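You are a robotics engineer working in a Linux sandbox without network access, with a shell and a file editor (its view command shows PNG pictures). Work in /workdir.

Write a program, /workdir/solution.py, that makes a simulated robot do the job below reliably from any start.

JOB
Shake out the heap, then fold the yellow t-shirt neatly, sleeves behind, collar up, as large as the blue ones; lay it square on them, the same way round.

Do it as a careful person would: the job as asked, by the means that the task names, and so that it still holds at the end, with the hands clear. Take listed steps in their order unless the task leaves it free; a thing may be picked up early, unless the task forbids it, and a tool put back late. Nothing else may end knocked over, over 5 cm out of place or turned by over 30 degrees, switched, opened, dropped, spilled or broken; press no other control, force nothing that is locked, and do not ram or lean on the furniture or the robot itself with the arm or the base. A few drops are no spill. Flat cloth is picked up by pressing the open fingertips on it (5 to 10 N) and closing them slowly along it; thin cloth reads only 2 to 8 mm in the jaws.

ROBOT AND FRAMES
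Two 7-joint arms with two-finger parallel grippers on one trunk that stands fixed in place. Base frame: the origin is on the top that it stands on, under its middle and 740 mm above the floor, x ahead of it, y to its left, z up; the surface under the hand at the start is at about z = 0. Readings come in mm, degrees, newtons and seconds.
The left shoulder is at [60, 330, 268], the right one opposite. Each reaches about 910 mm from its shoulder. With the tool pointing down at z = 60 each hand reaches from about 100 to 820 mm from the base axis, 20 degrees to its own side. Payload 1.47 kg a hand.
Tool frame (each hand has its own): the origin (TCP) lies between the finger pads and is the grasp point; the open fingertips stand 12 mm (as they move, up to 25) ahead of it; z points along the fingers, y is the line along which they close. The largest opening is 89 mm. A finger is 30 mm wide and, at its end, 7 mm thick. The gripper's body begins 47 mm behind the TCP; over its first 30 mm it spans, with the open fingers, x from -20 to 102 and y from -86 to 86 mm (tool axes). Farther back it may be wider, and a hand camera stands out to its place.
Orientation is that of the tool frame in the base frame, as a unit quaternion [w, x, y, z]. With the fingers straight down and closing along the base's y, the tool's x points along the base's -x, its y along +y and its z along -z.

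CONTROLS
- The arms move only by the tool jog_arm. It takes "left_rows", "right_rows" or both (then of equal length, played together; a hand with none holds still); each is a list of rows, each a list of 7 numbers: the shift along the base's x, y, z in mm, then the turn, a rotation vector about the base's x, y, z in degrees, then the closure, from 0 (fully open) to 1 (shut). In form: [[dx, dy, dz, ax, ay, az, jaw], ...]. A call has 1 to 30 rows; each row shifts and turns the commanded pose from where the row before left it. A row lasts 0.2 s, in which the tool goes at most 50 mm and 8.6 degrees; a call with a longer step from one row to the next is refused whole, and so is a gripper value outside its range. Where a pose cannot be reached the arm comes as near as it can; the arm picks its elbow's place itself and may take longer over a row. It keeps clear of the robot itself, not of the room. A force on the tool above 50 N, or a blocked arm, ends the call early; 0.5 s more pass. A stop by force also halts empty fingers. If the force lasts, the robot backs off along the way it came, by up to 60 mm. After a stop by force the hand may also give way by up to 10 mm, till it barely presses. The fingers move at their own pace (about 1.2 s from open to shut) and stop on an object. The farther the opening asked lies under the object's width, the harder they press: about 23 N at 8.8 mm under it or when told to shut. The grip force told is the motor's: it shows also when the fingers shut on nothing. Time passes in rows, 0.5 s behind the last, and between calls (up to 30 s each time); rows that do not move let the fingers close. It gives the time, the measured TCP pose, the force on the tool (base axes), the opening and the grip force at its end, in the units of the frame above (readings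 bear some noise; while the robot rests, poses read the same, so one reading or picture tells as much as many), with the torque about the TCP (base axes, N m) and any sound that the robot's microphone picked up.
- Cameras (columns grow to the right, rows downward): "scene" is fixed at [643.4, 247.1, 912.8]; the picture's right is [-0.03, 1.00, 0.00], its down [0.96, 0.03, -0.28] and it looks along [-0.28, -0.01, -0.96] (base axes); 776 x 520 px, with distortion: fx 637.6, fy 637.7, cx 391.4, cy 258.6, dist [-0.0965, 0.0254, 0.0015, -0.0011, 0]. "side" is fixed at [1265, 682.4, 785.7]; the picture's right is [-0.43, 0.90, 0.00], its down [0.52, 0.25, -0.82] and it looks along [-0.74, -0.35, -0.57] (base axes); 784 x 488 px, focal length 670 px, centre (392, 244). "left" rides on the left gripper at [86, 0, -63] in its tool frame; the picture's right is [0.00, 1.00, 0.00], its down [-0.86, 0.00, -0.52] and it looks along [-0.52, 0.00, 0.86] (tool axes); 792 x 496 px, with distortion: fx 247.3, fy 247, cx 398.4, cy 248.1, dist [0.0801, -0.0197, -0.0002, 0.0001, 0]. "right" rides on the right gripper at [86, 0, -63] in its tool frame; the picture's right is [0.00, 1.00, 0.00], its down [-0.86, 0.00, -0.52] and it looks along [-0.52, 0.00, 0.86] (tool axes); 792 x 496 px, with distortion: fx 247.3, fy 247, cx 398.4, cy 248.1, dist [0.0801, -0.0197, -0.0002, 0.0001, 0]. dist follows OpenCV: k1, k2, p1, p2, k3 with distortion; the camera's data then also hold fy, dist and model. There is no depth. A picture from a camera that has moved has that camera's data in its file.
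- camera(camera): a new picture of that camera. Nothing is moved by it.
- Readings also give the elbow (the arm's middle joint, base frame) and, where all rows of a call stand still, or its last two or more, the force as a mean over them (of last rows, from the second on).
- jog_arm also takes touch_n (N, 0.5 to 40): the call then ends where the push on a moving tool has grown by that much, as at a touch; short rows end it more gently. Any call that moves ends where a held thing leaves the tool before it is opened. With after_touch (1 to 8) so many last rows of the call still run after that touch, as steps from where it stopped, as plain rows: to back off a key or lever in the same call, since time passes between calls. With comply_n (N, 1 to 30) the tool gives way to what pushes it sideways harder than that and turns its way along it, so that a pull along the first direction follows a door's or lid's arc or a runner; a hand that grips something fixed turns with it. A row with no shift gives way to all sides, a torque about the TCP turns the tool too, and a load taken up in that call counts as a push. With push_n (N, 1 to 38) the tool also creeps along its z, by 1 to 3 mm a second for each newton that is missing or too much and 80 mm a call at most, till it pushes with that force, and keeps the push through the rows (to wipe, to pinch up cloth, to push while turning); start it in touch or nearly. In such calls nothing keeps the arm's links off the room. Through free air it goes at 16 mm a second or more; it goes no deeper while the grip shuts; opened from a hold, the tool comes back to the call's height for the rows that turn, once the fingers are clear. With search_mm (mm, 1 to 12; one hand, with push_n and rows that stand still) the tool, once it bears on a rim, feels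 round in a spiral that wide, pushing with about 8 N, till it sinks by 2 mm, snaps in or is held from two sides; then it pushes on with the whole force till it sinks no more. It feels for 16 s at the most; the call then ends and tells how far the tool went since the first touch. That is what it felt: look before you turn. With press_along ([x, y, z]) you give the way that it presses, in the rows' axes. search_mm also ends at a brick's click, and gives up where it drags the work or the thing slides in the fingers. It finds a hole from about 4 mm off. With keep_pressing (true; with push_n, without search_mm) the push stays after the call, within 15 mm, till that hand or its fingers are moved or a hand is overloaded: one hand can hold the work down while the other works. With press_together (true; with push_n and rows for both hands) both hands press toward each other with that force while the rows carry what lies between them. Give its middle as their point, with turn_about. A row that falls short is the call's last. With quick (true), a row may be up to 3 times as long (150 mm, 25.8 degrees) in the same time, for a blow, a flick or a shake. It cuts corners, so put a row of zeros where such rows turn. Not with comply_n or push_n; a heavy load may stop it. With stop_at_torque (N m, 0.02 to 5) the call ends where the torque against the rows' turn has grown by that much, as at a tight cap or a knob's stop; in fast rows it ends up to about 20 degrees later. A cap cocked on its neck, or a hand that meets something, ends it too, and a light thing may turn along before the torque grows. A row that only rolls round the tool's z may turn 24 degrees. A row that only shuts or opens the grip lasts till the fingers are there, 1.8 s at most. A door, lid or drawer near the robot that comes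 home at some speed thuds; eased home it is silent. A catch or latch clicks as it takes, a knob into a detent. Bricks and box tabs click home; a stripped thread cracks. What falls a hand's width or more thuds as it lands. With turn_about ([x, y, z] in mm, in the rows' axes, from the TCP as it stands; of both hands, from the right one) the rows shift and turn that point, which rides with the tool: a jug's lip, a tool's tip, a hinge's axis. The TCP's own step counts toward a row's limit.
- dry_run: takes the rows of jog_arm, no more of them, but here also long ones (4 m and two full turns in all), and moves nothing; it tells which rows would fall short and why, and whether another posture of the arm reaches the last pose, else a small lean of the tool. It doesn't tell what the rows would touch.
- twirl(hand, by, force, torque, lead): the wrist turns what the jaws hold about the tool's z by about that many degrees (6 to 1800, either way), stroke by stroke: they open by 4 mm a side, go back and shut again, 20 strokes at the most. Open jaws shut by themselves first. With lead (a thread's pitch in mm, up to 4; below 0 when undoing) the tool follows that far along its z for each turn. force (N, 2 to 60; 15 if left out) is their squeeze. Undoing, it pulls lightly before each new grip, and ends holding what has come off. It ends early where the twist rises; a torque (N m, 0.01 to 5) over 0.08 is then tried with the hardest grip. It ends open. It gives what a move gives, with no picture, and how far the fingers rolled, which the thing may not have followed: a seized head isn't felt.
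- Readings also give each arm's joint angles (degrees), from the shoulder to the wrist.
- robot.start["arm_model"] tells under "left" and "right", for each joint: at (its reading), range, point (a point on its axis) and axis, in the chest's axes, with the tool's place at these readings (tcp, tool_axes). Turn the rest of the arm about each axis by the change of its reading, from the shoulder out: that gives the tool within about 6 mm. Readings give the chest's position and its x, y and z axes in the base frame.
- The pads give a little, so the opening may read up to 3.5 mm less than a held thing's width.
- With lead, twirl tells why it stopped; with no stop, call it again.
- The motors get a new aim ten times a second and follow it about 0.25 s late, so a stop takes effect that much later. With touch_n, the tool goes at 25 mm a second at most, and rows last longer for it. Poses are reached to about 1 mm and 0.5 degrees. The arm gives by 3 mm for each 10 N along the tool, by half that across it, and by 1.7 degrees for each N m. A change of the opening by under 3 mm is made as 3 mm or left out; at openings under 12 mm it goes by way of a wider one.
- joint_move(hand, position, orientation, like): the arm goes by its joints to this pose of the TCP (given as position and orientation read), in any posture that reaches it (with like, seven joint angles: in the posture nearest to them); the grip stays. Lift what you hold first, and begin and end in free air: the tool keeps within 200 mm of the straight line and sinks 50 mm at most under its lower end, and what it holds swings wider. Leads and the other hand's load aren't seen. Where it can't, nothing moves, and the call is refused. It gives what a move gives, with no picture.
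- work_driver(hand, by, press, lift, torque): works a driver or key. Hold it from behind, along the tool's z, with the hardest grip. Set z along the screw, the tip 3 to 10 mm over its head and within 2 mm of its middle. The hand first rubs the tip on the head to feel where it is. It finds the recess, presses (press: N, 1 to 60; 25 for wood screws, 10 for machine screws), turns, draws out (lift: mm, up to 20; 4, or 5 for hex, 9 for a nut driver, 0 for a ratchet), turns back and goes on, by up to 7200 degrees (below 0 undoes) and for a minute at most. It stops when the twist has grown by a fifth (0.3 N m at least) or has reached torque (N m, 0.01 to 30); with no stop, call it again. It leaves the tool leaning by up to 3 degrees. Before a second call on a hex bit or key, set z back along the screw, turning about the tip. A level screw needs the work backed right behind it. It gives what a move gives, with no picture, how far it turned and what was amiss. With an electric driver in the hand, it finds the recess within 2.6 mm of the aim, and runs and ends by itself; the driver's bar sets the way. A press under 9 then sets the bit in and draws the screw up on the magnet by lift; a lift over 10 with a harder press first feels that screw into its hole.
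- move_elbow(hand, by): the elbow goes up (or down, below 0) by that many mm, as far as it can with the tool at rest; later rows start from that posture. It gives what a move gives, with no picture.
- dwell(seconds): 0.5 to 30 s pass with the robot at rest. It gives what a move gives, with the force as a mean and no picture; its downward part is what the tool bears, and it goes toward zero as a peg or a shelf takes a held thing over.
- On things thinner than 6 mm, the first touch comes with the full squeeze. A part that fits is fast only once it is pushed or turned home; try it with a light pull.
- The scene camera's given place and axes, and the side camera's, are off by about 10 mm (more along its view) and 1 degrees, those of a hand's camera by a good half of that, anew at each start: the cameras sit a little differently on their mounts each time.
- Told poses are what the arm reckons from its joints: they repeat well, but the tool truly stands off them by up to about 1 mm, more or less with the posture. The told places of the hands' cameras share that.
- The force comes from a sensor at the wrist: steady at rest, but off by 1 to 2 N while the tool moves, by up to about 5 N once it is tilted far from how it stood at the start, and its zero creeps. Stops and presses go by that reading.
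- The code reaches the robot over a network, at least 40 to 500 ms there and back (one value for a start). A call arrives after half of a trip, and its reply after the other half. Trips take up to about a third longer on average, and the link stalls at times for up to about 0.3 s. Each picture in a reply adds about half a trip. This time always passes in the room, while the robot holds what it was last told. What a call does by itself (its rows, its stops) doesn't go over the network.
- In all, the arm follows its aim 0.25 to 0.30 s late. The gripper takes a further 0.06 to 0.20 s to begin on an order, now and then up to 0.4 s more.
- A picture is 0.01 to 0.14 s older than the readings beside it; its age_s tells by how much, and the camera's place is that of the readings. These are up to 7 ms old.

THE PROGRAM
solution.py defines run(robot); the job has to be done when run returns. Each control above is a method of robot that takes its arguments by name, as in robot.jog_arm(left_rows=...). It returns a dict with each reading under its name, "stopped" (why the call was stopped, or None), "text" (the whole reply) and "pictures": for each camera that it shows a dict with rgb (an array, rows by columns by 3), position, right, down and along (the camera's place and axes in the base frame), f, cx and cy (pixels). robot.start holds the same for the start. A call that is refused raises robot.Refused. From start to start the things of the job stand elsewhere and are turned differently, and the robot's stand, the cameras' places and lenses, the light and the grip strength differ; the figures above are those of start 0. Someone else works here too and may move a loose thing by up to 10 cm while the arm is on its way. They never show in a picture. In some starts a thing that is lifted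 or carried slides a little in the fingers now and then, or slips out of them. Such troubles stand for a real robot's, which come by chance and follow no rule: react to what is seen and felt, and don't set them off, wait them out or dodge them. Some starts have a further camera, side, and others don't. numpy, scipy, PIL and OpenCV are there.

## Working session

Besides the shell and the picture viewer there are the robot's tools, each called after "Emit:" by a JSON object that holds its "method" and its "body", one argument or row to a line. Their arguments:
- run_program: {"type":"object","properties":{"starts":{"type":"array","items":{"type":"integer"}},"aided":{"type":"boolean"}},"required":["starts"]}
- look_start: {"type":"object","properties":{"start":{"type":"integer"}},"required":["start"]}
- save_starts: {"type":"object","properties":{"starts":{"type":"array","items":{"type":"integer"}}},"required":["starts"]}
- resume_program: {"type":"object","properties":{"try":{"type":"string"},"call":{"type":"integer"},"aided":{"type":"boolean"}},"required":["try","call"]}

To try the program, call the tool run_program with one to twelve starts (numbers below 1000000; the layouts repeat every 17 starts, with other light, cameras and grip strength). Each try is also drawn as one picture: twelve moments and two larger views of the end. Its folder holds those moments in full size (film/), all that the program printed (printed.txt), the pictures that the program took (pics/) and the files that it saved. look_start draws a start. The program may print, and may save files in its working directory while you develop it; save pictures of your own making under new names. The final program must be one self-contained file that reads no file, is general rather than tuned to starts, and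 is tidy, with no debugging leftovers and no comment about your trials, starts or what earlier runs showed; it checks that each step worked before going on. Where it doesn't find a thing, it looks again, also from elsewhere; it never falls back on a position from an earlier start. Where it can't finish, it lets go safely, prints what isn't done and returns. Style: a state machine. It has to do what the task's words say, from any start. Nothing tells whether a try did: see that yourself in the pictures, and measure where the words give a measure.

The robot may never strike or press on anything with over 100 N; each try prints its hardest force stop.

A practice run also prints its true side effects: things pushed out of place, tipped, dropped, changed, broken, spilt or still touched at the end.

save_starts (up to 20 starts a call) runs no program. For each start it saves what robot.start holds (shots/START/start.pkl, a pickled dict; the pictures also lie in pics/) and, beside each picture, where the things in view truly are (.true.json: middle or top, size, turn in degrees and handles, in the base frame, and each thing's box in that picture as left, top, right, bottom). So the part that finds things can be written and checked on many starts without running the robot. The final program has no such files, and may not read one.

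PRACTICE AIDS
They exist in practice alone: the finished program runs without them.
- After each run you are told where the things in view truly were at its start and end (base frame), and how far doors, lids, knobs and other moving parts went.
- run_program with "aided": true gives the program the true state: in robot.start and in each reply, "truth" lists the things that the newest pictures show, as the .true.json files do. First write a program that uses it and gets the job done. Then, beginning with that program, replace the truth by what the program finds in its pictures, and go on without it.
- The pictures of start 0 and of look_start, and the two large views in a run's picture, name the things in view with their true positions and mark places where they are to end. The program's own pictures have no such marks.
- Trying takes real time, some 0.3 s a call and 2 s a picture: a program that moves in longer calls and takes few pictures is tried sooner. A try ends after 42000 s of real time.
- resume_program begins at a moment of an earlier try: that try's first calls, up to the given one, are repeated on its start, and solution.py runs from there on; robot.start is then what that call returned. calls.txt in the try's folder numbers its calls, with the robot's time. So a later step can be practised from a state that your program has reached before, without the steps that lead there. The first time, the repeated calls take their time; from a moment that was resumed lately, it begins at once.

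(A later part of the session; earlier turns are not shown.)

```bash
cd /workdir; cat src/d_sight.py src/g_eyes.py
```

```text
# ---------------------------------------------------------------- seeing

CAMERA_PLACE = np.array([86.0, 0.0, -63.0 - TIP])
CAMERA_AXES = np.array([[0, 1, 0], [-0.857, 0, -0.515], [-0.515, 0, 0.857]])
FINGER_SPHERES = np.array([(0, side * y, z - TIP, r) for side in (-1, 1)
                           for y, z, r in ((49, 3, 15), (50, -14, 17), (54, -32, 21), (72, -48, 24))]
                          + [(0, 0, -110, 44)], float)
POLE_SPHERES = np.array([(*(np.array(a) + t * np.subtract(b, a)), radius + 8) for a, b, radius in POLE
                         for t in np.linspace(0, 1, int(norm(np.subtract(b, a)) / radius) + 2)])


def tints(rgb, blur=0.8):
    """Warmth (yellow against blue), redness (red against green) and brightness of each pixel."""
    smooth = cv2.GaussianBlur(rgb.astype(np.float32), (0, 0), blur) + 3
    red, green, blue = np.moveaxis(np.log(smooth), -1, 0)
    return (red + green) / 2 - blue, red - green, smooth.mean(2)


def yellowness(rgb):
    """Above 0 on the yellow shirt."""
    warmth, redness, brightness = tints(rgb)
    least = 0.54 - 0.14 * np.clip((35 - brightness) / 20, 0, 1)
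    return np.minimum(warmth - least, np.minimum(redness + 0.05, 0.3 + 0.2 * warmth - redness) * 3)


def blueness(rgb):
    """Above 0 on the blue shirts."""
    warmth, redness, _ = tints(rgb, 1.2)
    return np.minimum(-0.09 - warmth, -0.1 - redness)


def grey_warmth(warmth, redness, brightness):
    """The warmth of grey things in a picture: the colder of its two peaks, grey and wood."""
    usable = (brightness > 45) & (brightness < 235) & (redness > -0.2)
    counts, edges = np.histogram(warmth[usable], bins=120, range=(-0.4, 0.8))
    counts, levels = np.sqrt(ndi.gaussian_filter1d(counts.astype(float), 2.5)), (edges[1:] + edges[:-1]) / 2
    wood = ndi.maximum_filter1d(np.r_[counts[27:], np.zeros(27)], 11)
    score = (counts + 0.05 * counts.max()) * (wood + 0.25 * counts.max()) * np.exp(-((levels - 0.04) / 0.3) ** 2)
    return levels[score.argmax()]


def find_room(views, bases):
    """Fit the table's outline to the wood in the views; the walls are where no veined floor shows beyond it."""
    step = 6
    line = np.arange(-1410, 1411, step)
    cells = np.stack([*np.meshgrid(line, line, indexing="ij"), np.zeros((len(line),) * 2)], -1)
    wood, plain, veins = np.zeros((3,) + cells.shape[:2], np.float32)
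    for view in views:
        warmth, redness, brightness = tints(view.rgb, 1.2)
        warmth = warmth - grey_warmth(warmth, redness, brightness)
        telling = (brightness > 35) & (warmth > -0.2) & (warmth < 0.8) & (redness > -0.25)
        votes = np.where(telling, np.where(warmth > 0.135, 1, -1), 0).astype(np.float32)
        shade = np.log(view.rgb.mean(2, dtype=np.float32) + 5)
        grain = np.abs(cv2.GaussianBlur(shade, (0, 0), 1.5) - cv2.GaussianBlur(shade, (0, 0), 4))
        grain = cv2.medianBlur(np.clip(grain * 3000, 0, 255).astype(np.uint8), 31).astype(np.float32)
        pixels = view.project(cells)
        votes = cv2.remap(votes, pixels, None, cv2.INTER_NEAREST) * (norm(cells - view.position) < 3 * view.position[2])
        wood += votes > 0
        plain += votes < 0
        veins += (votes < 0) * cv2.remap(grain, pixels, None, cv2.INTER_NEAREST)
    score = np.where(wood > 0, 1, np.where(plain > 0, -0.6, 0)).astype(np.float32)
    fits = []
    for angle in np.arange(180.0):
        turned = cv2.warpAffine(score, cv2.getRotationMatrix2D((len(line) // 2,) * 2, -angle, 1), score.shape)
        inside = cv2.boxFilter(turned, -1, (int(TABLE_DEPTH / step), int(TABLE_LENGTH / step)),
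                               normalize=False, borderType=cv2.BORDER_CONSTANT)
        for base in bases:
            inside[np.abs(line - base @ heading(angle)) > TABLE_LENGTH / 2 - 30] = -1e8
            inside[:, np.abs(line - base @ heading(angle + 90)) > TABLE_DEPTH / 2 - 30] = -1e8
        i, j = np.unravel_index(inside.argmax(), inside.shape)
        fits.append((inside[i, j], angle, line[i], line[j]))
    _, angle, middle_u, middle_v = max(fits)
    u, v = cells @ heading(angle) - middle_u, cells @ heading(angle + 90) - middle_v
    known = (plain > 0) & (wood == 0)

    def floor_share(beyond, beside):
        strip = known & (beyond > 30) & (beyond < 300) & beside
        return (veins[strip] > 25 * plain[strip]).sum() / (50 + strip.sum())

    side = np.sign(sum(s * (floor_share(s * u - TABLE_LENGTH / 2, np.abs(v) < 300)
                            - floor_share(s * v - TABLE_DEPTH / 2, np.abs(u) < TABLE_LENGTH / 2)) for s in (1, -1))) or 1
    return Room(angle - 180 * (side < 0), side * middle_u + TABLE_LENGTH / 2, side * middle_v + TABLE_DEPTH / 2)


def unhidden(eye, points, spheres):
    """Whether each point can be seen from the eye past the spheres (x, y, z, radius). Eyes may be many."""
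    rays = points - eye[..., None, :]
    length = norm(rays)[..., None]
    centres = spheres[..., :3] - eye[..., None, :]
    along = rays @ np.swapaxes(centres, -1, -2) / length
    nearest = np.clip(along, 0, length)
    squares = (centres ** 2).sum(-1)[..., None, :] - 2 * along * nearest + nearest ** 2
    return (squares > spheres[..., None, :, 3] ** 2).all(-1)


def with_radii(centres, radii):
    return np.concatenate([centres, np.broadcast_to(radii[:, None], centres.shape[:-1] + (1,))], -1)


def own_blinds(centres, position, frame):
    """The spheres of an arm that can stand before its own hand camera."""
    fingers = position[..., None, :] + FINGER_SPHERES[:, :3] @ np.swapaxes(frame, -1, -2)
    return np.concatenate([with_radii(centres[..., :WRIST, :], RADII[:WRIST] + 10),
                           with_radii(fingers, FINGER_SPHERES[:, 3])], -2)


class Grid:
    """Level cells; columns run along the base's x, rows along its y."""

    def __init__(self, origin, step):
        self.origin, self.step = origin, step

    def index(self, points):
        return (np.asarray(points)[..., :2] - self.origin[:2]) / self.step

    def place(self, indices):
        indices = np.asarray(indices, float)
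        return np.concatenate([self.origin[:2] + indices * self.step, 0 * indices[..., :1]], -1)

    def at(self, values, points):
        column, row = np.moveaxis(self.index(points), -1, 0)
        found = ndi.map_coordinates(values, [np.ravel(row), np.ravel(column)], order=1, mode="nearest")
        return found.reshape(row.shape)


class Chart(Grid):
    """A square as seen from above, put together from views, the most trusted first.
    What it shows is taken to lie at a height over the table or, if draped, over the table and the pile."""

    def __init__(self, centre, half, views, room, height, draped=True, step=2.0):
        super().__init__(at_height(centre, height) - [half, half, 0], step)
        line = np.arange(int(2 * half / step) // 5 * 5) * step
        self.cells = self.origin + np.stack([*np.meshgrid(line, line), np.zeros((len(line),) * 2)], -1)
        self.cells[..., 2] += draped * room.ground(self.cells)
        self.near_table = room.on_table(self.cells) > -70
        self.source = np.full(self.cells.shape[:2], -1)
        self.layers = []
        coarse = self.cells[2::5, 2::5]
        for index, view in enumerate(views):
            pixels = view.project(self.cells)
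            clear = unhidden(view.position, coarse.reshape(-1, 3), view.blinds).reshape(coarse.shape[:2])
            if view.position[2] > SHELF_HEIGHT:
                for level in (SHELF_HEIGHT, min(SHELF_HEIGHT + 200, view.position[2])):
                    crossing = coarse + (view.position - coarse) * level / view.position[2]
                    clear &= crossing @ room.axes[1] < room.wall - SHELF_DEPTH - 15
            seen = np.kron(clear, np.ones((5, 5), bool))
            seen &= view.holds(pixels)
            self.source[seen & (self.source < 0)] = index
            self.layers.append((view, pixels))

    def merged(self, measure, unknown=-1):
        """A measure of the pictures, laid out on the chart."""
        layers = [cv2.remap(measure(view.rgb), pixels, None, cv2.INTER_LINEAR) for view, pixels in self.layers]
        merged = np.full_like(layers[0], unknown)
        for index, values in enumerate(layers):
            merged[self.source == index] = values[self.source == index]
        return merged

    def outline(self, colour, least=4000.0):
        """The outline of the largest patch of a colour, or None."""
        mask = largest_patch((self.merged(colour) > 0) & self.near_table)
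        return Outline(self, mask) if mask.sum() * self.step ** 2 > least else None

    def hidden(self, points):
        """Whether no view shows these points."""
        return self.at(np.pad(self.source[1:-1, 1:-1] < 0, 1, constant_values=True).astype(float), points) > 0


def largest_patch(mask):
    labels, count = ndi.label(ndi.binary_opening(mask, iterations=1))
    if not count:
        return np.zeros_like(mask)
    return ndi.binary_fill_holes(labels == np.bincount(labels.ravel())[1:].argmax() + 1)


class Outline:
    """The outline of a patch on a grid: its rim in steps of about 8 mm, with the way inward at each."""

    def __init__(self, grid, mask):
        self.grid, self.mask = grid, mask
        self.area = mask.sum() * grid.step ** 2
        inner, outer = (cv2.distanceTransform(m.astype(np.uint8), cv2.DIST_L2, 5) for m in (mask, ~mask))
        self.depth = (inner - outer - mask + 0.5) * grid.step
        stride = int(8 / grid.step)
        self.points = grid.place(np.argwhere(mask[::stride, ::stride])[:, ::-1] * stride)
        self.centre = self.points.mean(0)
        contour = max(cv2.findContours(mask.astype(np.uint8), cv2.RETR_EXTERNAL, cv2.CHAIN_APPROX_NONE)[0], key=len)
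        line = ndi.gaussian_filter1d(grid.place(contour[::-1, 0]), 3.5 / grid.step, axis=0, mode="wrap")
        line = np.r_[line, line[:1]]
        along = np.r_[0, np.cumsum(norm(np.diff(line, axis=0)))]
        steps = np.linspace(0, along[-1], max(int(along[-1] / 8), 8), endpoint=False)
        self.rim = np.stack([np.interp(steps, along, column) for column in line.T], 1)
        self.inward = np.cross(UP, unit(ndi.gaussian_filter1d(self.rim, 2.2, axis=0, order=1, mode="wrap")))

    def inside(self, points):
        """How far inside the outline the points lie."""
        return self.grid.at(self.depth, points)

    def extent(self, start, direction):
        """How far the patch reaches from a point in a direction."""
        steps = np.arange(0, 400.0)
        return np.max(steps[self.inside(start + steps[:, None] * direction) > 0], initial=0)

    def box(self, eye=None, height=0.0):
        """The rectangle along the patch's four edges. An eye beyond an edge also sees the flank under it."""
        angle = cv2.minAreaRect(self.rim[:, :2].astype(np.float32))[2]
        for _ in range(3):
            frame, edges, slopes = Frame(self.centre, angle), [], []
            for outward in heading(angle + np.array([-90.0, 0, 90, 180])):
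                out, along = (self.rim - frame.origin) @ outward, (self.rim - frame.origin) @ np.cross(UP, outward)
                on_edge = (out > 0) & (np.abs(along - (along.max() + along.min()) / 2) < 0.36 * np.ptp(along))
                edges.append(np.percentile(out[on_edge], 60))
                slopes.append(np.polyfit(along[on_edge], out[on_edge], 1)[0])
                if eye is not None:
                    edges[-1] -= max((eye - frame.origin) @ outward - edges[-1], 0) * height / eye[2]
            angle -= np.degrees(np.median(slopes))
        right, top, left, bottom = edges
        return Box(frame.at([(right - left) / 2, (top - bottom) / 2]), frame.angle, [right + left, top + bottom], height)

    def features(self):
        """The shape as seen from each point of the rim, in that point's own axes."""
        count = len(self.rim)
        axes = np.stack([self.inward, np.cross(self.inward, UP)], 1)
        steps = np.array([2, 4, 7, 12, 20, 34])
        steps = np.r_[steps, -steps]
        neighbours = self.rim[(np.arange(count)[:, None] + steps) % count] - self.rim[:, None]
        neighbours = neighbours @ np.swapaxes(axes, 1, 2) / (4.0 * np.abs(steps)[:, None])
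        radii = np.repeat([45.0, 95, 170, 270, 390], 9)
        fan = heading(np.outer([34, 30, 26, 20, 15], np.arange(-4, 5)).ravel())[:, :2] * radii[:, None]
        around = np.tanh(self.inside(self.rim[:, None] + fan @ axes) / (0.3 * radii))
        middle = (axes @ (self.centre - self.rim)[..., None])[..., 0] / 120
        whole = np.tile([self.area / 4e4 - 2.7, count / 50 - 3.5], (count, 1))
        return np.c_[neighbours.reshape(count, -1), around, middle, whole].astype(np.float32)


# The right half of the flat shirt's outline, from the middle of the hem.
HEM, ARMPIT, CUFF, SLEEVE_TIP = (170, 0), (170, 265), (206, 260), (262, 340)
SHOULDER_TIP, NECK_SIDE, NAPE = (149, 427), (54, 473), (0, 462)
LENGTH = NECK_SIDE[1]


def pattern(folds=None):
    """Points round the flat shirt. Folds tell for each side (1, -1) that is folded in how far out the fold lies."""
    halves = []
    for side in (1, -1):
        corners = [HEM, ARMPIT, CUFF, SLEEVE_TIP, SHOULDER_TIP]
        if folds and side in folds:
            corners = [(folds[side], 0), (folds[side], np.interp(folds[side], *zip(NECK_SIDE, SHOULDER_TIP)))]
        corners = np.array([(0, 0), *corners, NECK_SIDE, NAPE]) * [side, 1]
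        halves += [np.linspace(a, b, int(norm(b - a) / 15) + 1, endpoint=False) for a, b in zip(corners, corners[1:])]
    return np.concatenate(halves)


def fit_pattern(outline, points, guesses):
    """The frame near one of the guesses in which the points lie best on the outline."""
    def depths(pose):
        return np.r_[outline.inside(Frame([pose[0], pose[1], 0], pose[2] / 3).at(points)), 0.3 * (pose - first)]

    fits = []
    for guess in guesses:
        pose = first = np.r_[guess.origin[:2], 3 * guess.angle]
        for scale in (40, 7):
            fit = least_squares(depths, pose, loss="cauchy", f_scale=scale, max_nfev=25,
                                jac=lambda p: np.stack([depths(p + d) - depths(p - d) for d in np.eye(3)], 1) / 2)
            pose = fit.x
        fits.append((fit.cost, pose))
    pose = min(fits, key=lambda fit: fit[0])[1]
    return Frame([pose[0], pose[1], 0], pose[2] / 3)


def find_collar(views, frame, neck, height, play=24):
    """Look for the dark band of the front neckline under a point of the frame. Gives its contrast and its shift."""
    arc = np.radians(np.arange(-60, 61, 6.0))
    normal = np.stack([np.sin(arc), -np.cos(arc)], 1)
    shifts = np.stack(np.meshgrid(*[np.arange(-play, play + 1, 2.0)] * 2), -1).reshape(-1, 2)
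    best = (0.0, np.zeros(2))
    for view in views:
        probes = frame.at(neck + 70 * normal[::4]) + height * UP
        pixels = view.project(probes)
        if not (unhidden(view.position, probes, view.blinds).all() and view.holds(pixels).all()):
            continue
        shade = np.log(cv2.GaussianBlur(view.rgb.mean(2, dtype=np.float32), (0, 0), 1.1) + 5)
        for radius in (50, 58, 66):
            rings = [np.add(neck, [0, radius - 64]) + shifts[:, None] + (radius + d) * normal for d in (-11, 0, 11)]
            inner, band, outer = (cv2.remap(shade, view.project(frame.at(ring) + height * UP), None, cv2.INTER_LINEAR)
                                  for ring in rings)
            contrast = np.clip(np.minimum(inner, outer) - band, -0.1, 0.12).mean(1)
            best = max(best, (contrast.max(), shifts[contrast.argmax()]), key=lambda found: found[0])
    return best


# ---------------------------------------------------------------- finding the things

PILE_HEIGHT = 41.0
ROUNDING = np.array([5.0, 11.0])    # its rounded edges make the pile look so much smaller than it is
COLLAR_CONTRAST = 0.06


def ring(centre, radius):
    """Points on a disc."""
    return at_height(centre, 0) + heading(137.5 * np.arange(60)) * radius * np.sqrt(np.linspace(0, 1, 60))[:, None]


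class Eyes:
    """Finds the shirt and the pile, and looks again from elsewhere where they do not show in full."""

    def __init__(self, handler):
        self.handler, self.room = handler, handler.room
        self.first_sight = None     # the pile and its outline as they were found, and the postures that they were seen from

    def search(self, colour, least, name):
        """Look over the table, part by part, till a patch of this colour shows. Gives points on it."""
        room = self.room
        middle = (room.end - TABLE_LENGTH / 2) * room.axes[0] + (room.wall - TABLE_DEPTH / 2) * room.axes[1]
        views, looks = [self.handler.view(camera) for camera in ("scene", *HANDS)], 0
        for _ in range(10):
            chart = Chart(middle, 840, views, room, 20, step=4)
            outline = chart.outline(colour, least)
            if outline:
                return outline.points
            cells, unseen = chart.cells[::12, ::12], chart.source[::12, ::12] < 0
            on_table = room.on_table(cells) > 20
            near = norm(cells[on_table][:, None] - cells[on_table]) < 280
            part = near[(near @ ((unseen[on_table] + 0.1) * 0.1 ** looks)).argmax()]
            looks = looks + part
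            views = self.handler.survey(cells[on_table][part])[:2] + views[:7]
        raise Unfinished(f"{name} cannot be found")

    def hidden_rim(self, chart, outline):
        beyond = outline.rim - 12 * outline.inward
        return beyond[chart.hidden(beyond) & (self.handler.free(beyond, 500) > 0)]

    def shirt(self, points, height, views=None):
        """The shirt's outline and the views that show it. It is looked for at the points first, or in these views."""
        earlier = []
        for attempt in range(5):
            views = views or self.handler.survey(points)
            chart = Chart(points.mean(0), 540, views[:2] + earlier + views[2:], self.room, height)
            outline = chart.outline(yellowness, 6000)
            if outline is None:
                points, views = self.search(yellowness, 5000, "the yellow shirt"), None
                continue
            hidden, astray = self.hidden_rim(chart, outline), norm(outline.centre - at_height(points.mean(0), 0)) > 140
            if attempt >= 2 or not (astray or len(hidden) > 4):
                return outline, views[:2] + earlier
            points = np.r_[outline.points[::len(outline.points) // 60], hidden[::len(hidden) // 25 + 1]]
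            earlier, views = views[:2] + earlier, None
        raise Trouble("the yellow shirt does not show from near")

    def pile_chart(self, views, centre):
        return Chart(centre, 330, views, self.room, PILE_HEIGHT - 4, draped=False)

    def find_pile(self):
        """Measure the pile. The dark band of its neckline tells which way round it lies."""
        centre, sights = self.search(blueness, 12000, "the pile of blue shirts").mean(0), []
        for _ in range(6):
            views = self.handler.survey(ring(centre, 190))
            chart = self.pile_chart(views, centre)
            outline = chart.outline(blueness, 12000)
            if outline is None:
                centre = self.search(blueness, 12000, "the pile of blue shirts").mean(0)
                continue
            box = outline.box(views[0].position, PILE_HEIGHT)
            facings = [box.facing(box.angle + turn) for turn in (0, 90, 180, 270)]
            contrasts = np.array([find_collar(views, pile, (0, pile.size[1] / 2), PILE_HEIGHT)[0] for pile in facings])
            doubt = (max(0.04 - np.diff(np.sort(contrasts))[-1], 0) * 100
                     + (chart.at(chart.source, outline.rim - 12 * outline.inward) != 0).mean() * 10
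                     + max(0.92 - outline.area / box.size.prod(), 0) * 20 + norm(outline.centre - centre) / 150)
            sights.append((doubt, facings[contrasts.argmax()], outline, self.handler.stance))
            centre = outline.centre
            if doubt < 0.2 + 0.3 * len(sights):
                break
        if not sights:
            raise Trouble("the pile does not show from near")
        self.first_sight = min(sights, key=lambda sight: sight[0])[1:]
        self.room.pile = self.first_sight[0]

    def follow_pile(self):
        """Look at the pile again from where it was first seen; it has moved as its bare edges have. Gives the views."""
        (first, outline, stance), pile = self.first_sight, self.room.pile
        views = self.handler.views_from(stance)
        chart = self.pile_chart(views[:1], pile.origin)
        blue = ndi.binary_opening(chart.merged(blueness) > 0) & chart.near_table
        covered = (chart.merged(yellowness) > 0) | (chart.source < 0)
        both = ndi.binary_fill_holes(ndi.binary_closing(blue | covered, iterations=3))
        bare = chart.cells[blue & ~ndi.binary_erosion(both) & ~ndi.binary_dilation(covered, iterations=3)][::4]
        if len(bare) > 10:
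            fit = fit_pattern(outline, pile.local(bare), [first])
            self.room.pile = Box(pile.at(fit.local(first.origin)), pile.angle + first.angle - fit.angle, pile.size, pile.height)
        return views

    def check_unmoved(self, hands, outline, height):
        """Make sure from above the grips that the cloth still lies as it was seen."""
        for hand in hands:
            chart = Chart(self.handler.body.pose(hand)[0], 130, [self.handler.view(hand)], self.room, height)
            depth = outline.inside(chart.cells)
            telling = (chart.source >= 0) & (np.abs(depth) > 20)
            if (telling & ((chart.merged(yellowness) > 0) != (depth > 0))).sum() * chart.step ** 2 > 1500:
                raise Trouble("the shirt has been moved")


# ---------------------------------------------------------------- judging how the shirt lies

class Spread:
    """How well the shirt is spread out, by its outline. Its face is 1 with the back up, -1 with the front up
    and 0 where that cannot be told."""

    def __init__(self, outline, views, slack):
        self.frame, self.open, self.flat, self.face = None, False, False, 0
        if outline.area < 120000:
            return
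        points = pattern()
        guesses = [Frame(outline.centre - 0.52 * LENGTH * heading(angle), angle) for angle in range(0, 360, 30)]
        self.frame = frame = fit_pattern(outline, points, guesses)
        depths, (out, up) = outline.inside(frame.at(points)), np.abs(points).T
        trunk = (out < 120) | ((up > 55) & (up < 245))
        self.open = np.percentile(np.abs(depths[trunk]), 85) < 25
        seen = frame.local(outline.rim)
        self.flaws = [np.abs(depths[trunk]).max() / 20,
                      max(-seen[:, 1].min(), seen[:, 1].max() - LENGTH) / 18,
                      (SLEEVE_TIP[0] - min(seen[:, 0].max(), -seen[:, 0].min())) / 55,
                      -depths[up < 60].min() / 45,
                      (170000 - outline.area) / 18000]
        self.flat = max(self.flaws) < slack
        if self.open:
            self.contrast = find_collar(views, frame, (0, LENGTH), 5)[0]
            self.face = -1 if self.contrast > COLLAR_CONTRAST else 1


def side_profile(outline, frame, side):
    """Places up the shirt, and how far out its edge lies at each."""
    ups = np.arange(14, 432, 8.0)
    return ups, np.array([outline.extent(frame.at((0, up)), side * frame.side) for up in ups])


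def packet_flaws(outline, views, packet, size, height):
    """What keeps the folded shirt from being neat; each is over 1 where it will not do."""
    contrast, shift = find_collar(views, packet, (0, packet.size[1] / 2), height, 30)
    return {"size": np.abs(packet.size - size).max() / 19,
            "sticking out": packet.outside(outline.rim).max() / 14,
            "corners": -outline.inside(packet.corners()).min() / 40,
            "collar": max(COLLAR_CONTRAST / 2 / max(contrast, 1e-3), abs(shift[0]) / 27)}
```

```bash
cd /workdir; cat src/f_plans.py
```

```text
# ---------------------------------------------------------------- planning the folds

FOLD_OPENING, FOLD_MARGIN = 32.0, 6.0   # the jaws' opening at an edge, and how far inside it the outer finger is set
INSET = FOLD_OPENING + FOLD_MARGIN
FLAP_ROLL = 4.0       # a fold comes out this much short of the line that the cloth is mirrored about
STROKE = 45.0         # how far the fingers stroke on after letting go
HEM_GRIP, SLEEVE_GRIP = 32.0, 333.0     # how far up from the hem a side is taken
SHOULDER_GRIP = 76.0  # how far from the middle the shoulders are taken for the last fold
FOLD_LEANS = (0, 0, 6, 14, 22, 26, 26, 10)


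def fold_keys(grip, target, yaw, base):
    """Pinch, carry over to the target with the fingers leaning back toward the fold, stroke on and leave.
    The arc is as low as lets the cloth peel off the table without dragging."""
    way = target - grip.held
    ahead, radius = unit(way * [1, 1, 0]), max(norm(way[:2]) / 2, 28)
    arc = [grip.held + share * way + height * radius * UP
           for share, height in ((0.12, 0.35), (0.3, 0.68), (0.5, 0.8), (0.7, 0.68), (0.88, 0.35), (1, 0))]
    beyond = target + STROKE * ahead
    keys = grip.keys(yaw, base)
    for place, lean in zip(arc + [beyond + 3 * UP, beyond + HOVER * UP], FOLD_LEANS):
        forced = easy_lean(place - base)
        keys.append(Key(place, yaw, 6 + lean + forced + 0.15 * place[2], 28 + forced, 15, -lean * max(1 - forced / 25, 0) * ahead))
    return keys


def side_fold(frame, side, line, edges=((HEM[0], HEM_GRIP), (SLEEVE_TIP[0] - 14, SLEEVE_GRIP))):
    """Held points and targets for folding a side in along a line, taking it at these points of its edge."""
    held = np.array(edges, float)
    held[:, 0] -= np.clip(held[:, 0] - line - 2, 24, INSET)
    targets = np.c_[np.minimum(2 * (line + FLAP_ROLL) - held[:, 0], line - 22), held[:, 1]]
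    return frame.at(held * [side, 1]) + 7 * UP, frame.at(targets * [side, 1]) + 17 * UP


def half_fold(frame, length, shoulders=(462, 462)):
    """Held points and targets for bringing the shoulders over onto the hem, or beyond it to get this length."""
    held = np.c_[[SHOULDER_GRIP, -SHOULDER_GRIP], np.subtract(shoulders, INSET)]
    top = np.mean(shoulders) + 11
    targets = np.c_[held[:, 0], top - held[:, 1] - max(2 * length - top, 0)]
    return frame.at(held) + 11 * UP, frame.at(targets) + 27 * UP


def fold_cost(handler, held, targets):
    """How hard a two-handed move is: with the left hand at the first point, and with it at the second."""
    a, b = (np.stack([held[..., k, :], (held + targets)[..., k, :] / 2, targets[..., k, :]], -2) for k in (0, 1))
    return np.array([handler.pair_cost(a, b), handler.pair_cost(b, a)])


# ---------------------------------------------------------------- planning the way of the folded shirt to the pile

DRAW_OPENING = 42.0
DRAW_INSET, CORNER_INSET = DRAW_OPENING + 7, DRAW_OPENING + 25
PACKET_HEIGHT = 16.0
TRAIL = 185.0         # a folded shirt drawn by a corner follows like a trailer of this length
STAGE_COST = 8.0


def draw_keys(room, grip, track, yaw, base):
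    """Pinch, draw the cloth along a track of places and headings, low but clear of the pile, and set it down."""
    places, angles = track
    turned = yaw + angles - angles[0]
    ahead = np.minimum(room.pile.outside(places), room.pile.outside(places + 50 * heading(angles)))
    heights = np.interp(ahead, [25, 110], [room.pile.height, 0]) + PACKET_HEIGHT + 14
    end = at_height(places[-1], room.ground(places[-1]) + PACKET_HEIGHT + 5)
    beyond = end + 0.6 * STROKE * heading(angles[-1])
    path = [*np.c_[places[:, :2], heights], end, beyond + 12 * UP, beyond + HOVER * UP]
    return grip.keys(yaw, base) + [Key(place, turn, 18 + easy_lean(place - base), 30 + easy_lean(place - base), 18)
                                   for place, turn in zip(path, np.r_[turned, [turned[-1]] * 3])]


class Carrier:
    """Two hands on one edge drag the folded shirt exactly. Where they cannot, one hand tows it by a corner first."""

    def __init__(self, handler, size):
        self.handler, self.room, self.size = handler, handler.room, size
        pile = self.room.pile
        line = np.arange(-260, 261, 20.0)
        side, up, turn = (part.ravel() for part in np.meshgrid(line, line, np.arange(-56, 57, 8.0)))
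        near = Box(pile.at(np.c_[side, up]), pile.angle + turn, size)
        costs = np.minimum(self.drag_costs(near, pile, 30).min(0) + self.hardship(near), 18 + (self.misfit(near) / 4) ** 2)
        self.tows = [Tow(self, hand, corner, near[costs < 25], costs[costs < 25]) for hand in HANDS for corner in CORNERS]

    def hardship(self, shirts):
        """Corners may brush the robot's feet, but the shirt must stay on the table."""
        brush = sum((np.maximum(radius + 10 - shirts.outside(post), 0) / 48) ** 4 for post, radius in self.handler.posts)
        return brush + (np.maximum(-self.room.on_table(shirts.corners()), 0).max(-1) / 30) ** 2

    @staticmethod
    def edge_grips(size, edge):
        """The two held points on an edge, which lies so many degrees round from the collar."""
        out, along = heading(edge + 90)[:2], heading(edge)[:2]
        return out * (np.abs(out) @ size / 2 - DRAW_INSET) + np.outer([1, -1], along) * (np.abs(along) @ size / 2 - 28)

    def drag_costs(self, shirts, goals, doubt=0.0):
        """How hard it is to drag shirts to goals by each edge. Cloth can only be pulled: both hands must go ahead,
        even if the shirt lies off by the doubt."""
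        turn, chord = wrap(goals.angle - shirts.angle), goals.origin - shirts.origin
        stages = [shirts.toward(goals, share) for share in (0, 0.33, 0.67, 1)]
        costs = np.full((4, len(turn)), 60.0)
        for cost, edge in zip(costs, (0, 90, 180, 270)):
            held = self.edge_grips(shirts.size, edge)
            aside, ahead = Frame(0 * UP, shirts.angle + turn / 2 + edge).local(chord).T
            pushed = (np.maximum(np.abs(aside) + 0.6 * doubt - 0.75 * ahead, 0)
                      + np.maximum(np.radians(np.abs(turn)) * norm(held[0] - held[1]) / 2 + doubt - ahead, 0))
            rough = (pushed / 6) ** 2 + 4 * (aside / np.maximum(ahead, 30)) ** 2 + (turn / 45) ** 2 + norm(chord) / 200
            near = rough < 40
            places = np.stack([stage[near].at(held) for stage in stages], 1)
            step = self.room.pile.outside(places[:, 0] + DRAW_OPENING / 2 * heading(stages[0].angle[near] + edge)[:, None])
            uneven = (np.maximum(np.minimum(step + 24 + doubt / 3, 48 + doubt / 3 - step), 0) / 9) ** 2
            a, b = np.moveaxis(places + (self.room.ground(places)[..., None] + PACKET_HEIGHT) * UP, 2, 0)
            reach = np.minimum(self.handler.pair_cost(a, b), self.handler.pair_cost(b, a))
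            cost[near] = (rough[near] + np.minimum(uneven, 14).max(1) + reach + 1.5 * (edge != 180)
                          + sum(self.hardship(stage[near]) for stage in stages[1:]))
        return costs

    def cost(self, shirts):
        """How hard it is to bring shirts that lie about so onto the pile."""
        tows = np.min([tow.cost(shirts) for tow in self.tows], 0)
        return np.minimum(self.drag_costs(shirts, self.room.pile, 20).min(0), tows + STAGE_COST)

    def misfit(self, shirts):
        """How far the worst edge of each shirt lies from the pile's."""
        corners = self.room.pile.local(shirts.corners())
        return np.maximum(np.abs(corners.max(-2) - self.size / 2), np.abs(corners.min(-2) + self.size / 2)).max(-1)

    def moves(self, shirt):
        """Moves toward the pile, the best first: the cost of all that remains, where the shirt ends, the hands' jobs."""
        rng, pile, count = self.handler.rng, self.room.pile, 3000
        spread = rng.uniform(0, 1, (count, 1)) ** 2 * rng.normal(size=(count, 3))
        goals = Box(np.r_[pile.origin + 16 * spread, shirt.origin + rng.normal(size=(count, 3)) * 130],
                    np.r_[pile.angle + 4 * spread[:, 2], shirt.angle + rng.normal(size=count) * 35], shirt.size)
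        later = np.minimum((self.misfit(goals) / 4) ** 2, STAGE_COST + self.cost(goals) + self.hardship(goals))
        moves = []
        for edge, costs in zip((0, 90, 180, 270), self.drag_costs(shirt, goals) + later):
            for index in np.argsort(costs)[[0, 6]]:
                stages = shirt.toward(goals[index], np.linspace(0, 1, 3 + int(norm(goals.origin[index] - shirt.origin) / 90)))
                tracks = np.moveaxis(stages.at(self.edge_grips(shirt.size, edge)), 1, 0)
                jobs = [self.job(places, stages.angle + edge) for places in tracks]
                moves.append((costs[index], goals[index], [option for _, option in self.handler.hands_for(jobs)]))
        for tow in self.tows:
            cost, goal, places, angles = tow.way(shirt)
            if len(places) > 1:
                moves.append((cost + STAGE_COST, goal, [{tow.hand: self.job(places, angles)}]))
        return sorted(moves, key=lambda move: move[0])

    def job(self, places, angles):
        held = at_height(places[0], self.room.ground(places[0]) + PACKET_HEIGHT)
        return Grip(held, heading(angles[0]), DRAW_OPENING), (places, angles)


class Tow:
    """The ways in which one hand can draw the folded shirt by one corner, grown backward from where it may end."""
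    STEP, CELL, SECTOR = 35.0, 28.0, 8.0
    BENDS = np.array([0, 1 / 600, -1 / 600, 1 / 300, -1 / 300, 1 / 190, -1 / 190])

    def __init__(self, carrier, hand, corner, ends, end_costs):
        self.hand, self.corner, self.size = hand, corner, carrier.size
        self.behind = TRAIL + CORNER_INSET - norm(self.size / 2)   # from the shirt's middle back to the trailer's tail
        self.skew = bearing(corner * self.size) - 90
        self.costs = np.full((80, 80, int(360 / self.SECTOR)), 50.0)
        reach = carrier.handler.reach[hand]
        (tail, angle), cost, parent = self.tail(ends), end_costs + 3.0 * (corner[1] > 0), np.full(len(end_costs), -1)
        layers, first = [], 0
        while True:
            cost = cost + (reach.cost(tail + TRAIL * heading(angle) + 50 * UP) / 9) ** 2
            cells = np.ravel_multi_index(self.cells(tail, angle), self.costs.shape)
            order = np.argsort(cost)
            keep = order[np.unique(cells[order], return_index=True)[1]]
            keep = keep[cost[keep] < self.costs.flat[cells[keep]] - 0.3]
            self.costs.flat[cells[keep]] = cost[keep]
            layers.append((tail[keep], angle[keep], cost[keep], parent[keep]))
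            if not len(keep):
                break
            bend, grown = np.tile(self.BENDS, len(keep)), np.repeat(keep, len(self.BENDS))
            turn = np.degrees(bend * self.STEP)
            tail, angle = tail[grown] - self.STEP * heading(angle[grown] - turn / 2), angle[grown] - turn
            cost = cost[grown] + 0.08 + 0.6 * (200 * bend) ** 2 + carrier.hardship(self.shirt(tail, angle))
            parent, first = first + np.repeat(np.arange(len(keep)), len(self.BENDS)), first + len(keep)
        self.tails, self.angles, self.totals, self.parents = (np.concatenate(part) for part in zip(*layers))
        self.costs = ndi.minimum_filter(self.costs, 2, mode="wrap")

    def cells(self, tails, angles):
        x, y = np.clip(tails[:, :2] / self.CELL + 40, 0, 79).astype(int).T
        return x, y, (angles // self.SECTOR).astype(int) % self.costs.shape[2]

    def tail(self, shirts):
        angle = shirts.angle + self.skew
        return shirts.origin - self.behind * heading(angle), angle

    def shirt(self, tails, angles):
        return Box(tails + self.behind * heading(angles), angles - self.skew, self.size)

    def cost(self, shirts):
        return self.costs[self.cells(*self.tail(shirts))]

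    def way(self, shirt):
        """The best way from where the shirt lies: its cost, where the shirt ends, the hand's places and headings."""
        if not len(self.totals):
            return np.inf, shirt, [], []
        tail, angle = self.tail(shirt)
        misses = norm(self.tails - tail) ** 2 + norm(self.tails - tail + TRAIL * (heading(self.angles) - heading(angle))) ** 2
        totals = self.totals + misses / 400
        chain = [totals.argmin()]
        while self.parents[chain[-1]] >= 0:
            chain.append(self.parents[chain[-1]])
        angles = np.degrees(np.unwrap(np.radians(np.r_[angle, self.angles[chain[1:]]])))
        places = self.tails[chain] + TRAIL * heading(angles)
        places[0] = shirt.at(self.corner * shirt.size / 2) - CORNER_INSET * heading(angle)
        for _ in range(2):
            places[1:-1] = (places[:-2] + 2 * places[1:-1] + places[2:]) / 4
        chosen = np.unique(np.r_[0, np.arange(len(chain) - 1, 0, -2)])
        return totals.min(), self.shirt(self.tails[chain[-1]], angles[-1]), places[chosen], angles[chosen]


# ---------------------------------------------------------------- planning where and how the shirt is laid out

class Hold:
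    """A way to hold the shirt up: how near it brings it to lying flat, how far apart the hands get at most,
    how far and how wide the cloth hangs, and where on the laid cloth it is likely to be taken next."""

    def __init__(self, worth, span, hang, width, next_grips):
        self.worth, self.span, self.hang, self.width, self.next_grips = worth, span, hang, width, next_grips


# By the parts in the hands: hem corners (H), sleeve tips (S), shoulders (A).
HOLDS = {"HH": Hold(1.0, 322, 450, 340, [(150, 40), (-150, 40)]),
         "AA": Hold(0.62, 320, 410, 400, [(150, 400), (-150, 400)]),
         "SS": Hold(0.55, 480, 380, 400, [(120, 370), (-120, 370)]),
         "AS": Hold(0.55, 400, 400, 400, [(140, 390), (-140, 390)]),
         "HS": Hold(0.5, 480, 380, 440, [(170, 60), (100, 340)]),
         "AH": Hold(0.42, 470, 380, 440, [(170, 60), (100, 340)])}
ONE_HAND = Hold(0.25, 0, 530, 220, [(0, 40), (0, 480)])


class Spots:
    """Places all over the table for laying the shirt out. The grips end near a spot's origin, the cloth trails up."""

    def __init__(self, handler, carrier):
        self.handler, room, size = handler, handler.room, carrier.size
        u, v, angle = np.meshgrid(np.arange(room.end - TABLE_LENGTH, room.end, 30.0),
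                                  np.arange(room.wall - TABLE_DEPTH, room.wall, 30.0), np.arange(0, 360, 12.0))
        frames = Frame(u.reshape(-1, 1) * room.axes[0] + v.reshape(-1, 1) * room.axes[1], angle.ravel())
        usable = handler.free(frames.at([(0, 20), (0, 150), (0, 300)])).min(1) > 30
        self.frames = frames = frames[usable]
        outline = pattern()[::3]
        gaps = handler.free(frames.at(outline), np.maximum(np.abs(outline[:, 0]) - 135, 0))
        cramped = (np.maximum(25 - gaps, 0) / 14) ** 2 + (np.maximum(25 - handler.free(frames.at(outline)), 0) / 50) ** 2
        roomy = cramped.max(1) < 40
        frames = frames[roomy]
        folds = [side_fold(frames, side, size[0] / 2) for side in (1, -1)] + [half_fold(frames, size[1])]
        folded = Box(frames.at([0, size[1] / 2]), frames.angle + 180, size)
        costs = np.full(u.size, 80.0)
        costs[np.flatnonzero(usable)[roomy]] = np.minimum(
            cramped.max(1)[roomy] + sum(fold_cost(handler, *fold).min(0) for fold in folds) + 0.5 * carrier.cost(folded), 80)
        nearby = ndi.uniform_filter(costs.reshape(u.shape), 3, mode=["nearest", "nearest", "wrap"])
        self.folding = (0.6 * costs + 0.4 * nearby.ravel())[usable]   # how hard the rest of the job is from each spot
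        self.folding -= self.folding.min()
        self.astray = norm(self.frames.at([0, 240]) - self.frames[self.folding.argmin()].at([0, 240]))
        self.last_lay = {end: self.layings(dict.fromkeys(HANDS), HOLDS["HH"], lambda side: self.folding + 100 * (side != end))[0][0]
                         for end in (1, -1)}

    def shun(self, frame, cost):
        """Count the spots round this one as harder from now on."""
        apart = norm(self.frames.origin - frame.origin) ** 2 + (4 * wrap(self.frames.angle - frame.angle)) ** 2
        self.folding = self.folding + cost * np.exp(-apart / 60 ** 2)

    def holding(self, points):
        """How hard it is to take two points of the laid cloth: with the left hand at the first, and at the second."""
        places = self.frames.at(points) + 8 * UP
        return np.array([self.handler.pair_cost(places[:, [k]], places[:, [1 - k]]) for k in (0, 1)])

    def layings(self, grips, hold, liking):
        """Ways to lay out the hanging cloth by drawing it along, the best first: cost, spot and the hands' paths.
        Liking gives more cost for each spot, by the side (1, -1) of it at which the left hand ends."""
        handler, frames, hands = self.handler, self.frames, list(grips)
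        length = hold.hang + 55
        footprint = np.stack(np.meshgrid(np.linspace(-0.5, 0.5, 4) * hold.width, np.linspace(0, length - 35, 5)), -1)
        cramped = (np.maximum(30 - handler.free(frames.at(footprint.reshape(-1, 2)), 25), 0) ** 2).mean(1) / 60
        starts = frames.at([(-hold.span / 2, length), (hold.span / 2, length)])
        cramped += (np.maximum(60 - handler.room.from_walls(starts), 0) ** 2).sum(1) / 300
        shares, options = np.array([1, 0.7, 0.35, 0]), []
        for side in (1, -1)[:len(hands)]:
            base = cramped + liking(side)
            near = np.argsort(base)[:2500]
            spots = frames[near]
            for lift, low in ((0.92, 0), (0.8, 3.5), (0.68, 14)):
                paths, whole = {}, {}
                for hand in hands:
                    offset = side * hold.span / 2 * (1 if hand == "left" else -1)
                    places = spots.at(np.c_[offset + 0 * shares, 25 + shares * length])
                    paths[hand] = places + np.maximum(shares * lift * length, handler.room.ground(places))[..., None] * UP + 10 * UP
                    start = grips[hand].held if grips[hand] else paths[hand][:, -1:]
                    rise = start + np.array([[0.1, 0.1, 0.3], [0.55, 0.55, 0.8]]) * (paths[hand][:, :1] - start)
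                    whole[hand] = np.concatenate([rise, paths[hand]], 1)
                if len(hands) == 2:
                    cost = handler.pair_cost(whole["left"], whole["right"])
                else:
                    cost = handler.reach[hands[0]].path_cost(whole[hands[0]])
                cost = cost + base[near] + low
                options += [(cost[i], spots[i], {hand: path[i] for hand, path in paths.items()}) for i in np.argsort(cost)[:80]]
        chosen, tried = [], []
        for option in sorted(options, key=lambda option: option[0]):
            path = np.concatenate(list(option[2].values()))
            if len(chosen) < 5 and all(norm(path - earlier).max() > 70 for earlier in tried):
                tried.append(path)
                chosen.append(option)
        return chosen

    def lay_keys(self, grips, spot, paths):
        """Pinch, rise in three keys, move apart to the top of the path, come down it, stroke on and leave."""
        middle = np.mean([grip.held for grip in grips.values()], 0)
        top = np.mean([path[0] for path in paths.values()], 0)
        pair, ahead = len(grips) == 2, -spot.up
        turn = 0.0
        if pair:
            turn = (wrap(bearing(paths["left"][0] - paths["right"][0]) - 90)
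                    - wrap(bearing(grips["left"].held - grips["right"].held) - 90))
        keys = {}
        for hand, grip in grips.items():
            base, path = self.handler.bases[hand], paths[hand]
            radial = bearing(grip.held - base)
            last_radial = radial + wrap(bearing(path[-1] - base) - radial)
            yaw = grip.yaws(base)[0]
            if pair:
                # The pinched edge, which lies across the jaws, is to end pointing ahead.
                last_yaw = yaw + turn + wrap(bearing(ahead) - bearing(grip.outward) - turn).clip(-70, 70)
            else:
                last_yaw = last_radial + wrap(2 * (bearing(ahead) + 90 - last_radial)) / 2
            twist = (yaw - radial + last_yaw - last_radial) / 2
            if abs(twist) > 95:
                yaw, last_yaw = yaw - np.copysign(180, twist), last_yaw - np.copysign(180, twist)
            swing = 35 if pair else 70
            rise = []
            for share, height in ((0.1, 0.3), (0.55, 0.8), (1, 1)):
                out = spin(np.radians(share * turn) * UP) @ (grip.held - middle)
                out = unit(out) * max(min(0.94 * norm(out), norm(path[0] - top) - 8), 0)
                rise.append(Key(at_height(middle + share * (top - middle) + out, height * top[2]),
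                                yaw + share * (last_yaw - yaw), 85 * height, 40 * height + 35, swing + 15 * (share < 1)))
            forced = easy_lean(path[-1] - base)
            down = [Key(place, last_yaw, roll, pitch, swing)
                    for place, roll, pitch in zip(path, (85, 75, 55, 28), (65, 60, 55, 30 + forced))]
            beyond = path[-1] + STROKE * ahead
            keys[hand] = grip.keys(yaw, base) + rise + down + [Key(beyond + 3 * UP, last_yaw, 28, 30 + forced, swing),
                                                               Key(beyond + HOVER * UP, last_yaw, 40, 40 + forced, swing)]
        return keys
```

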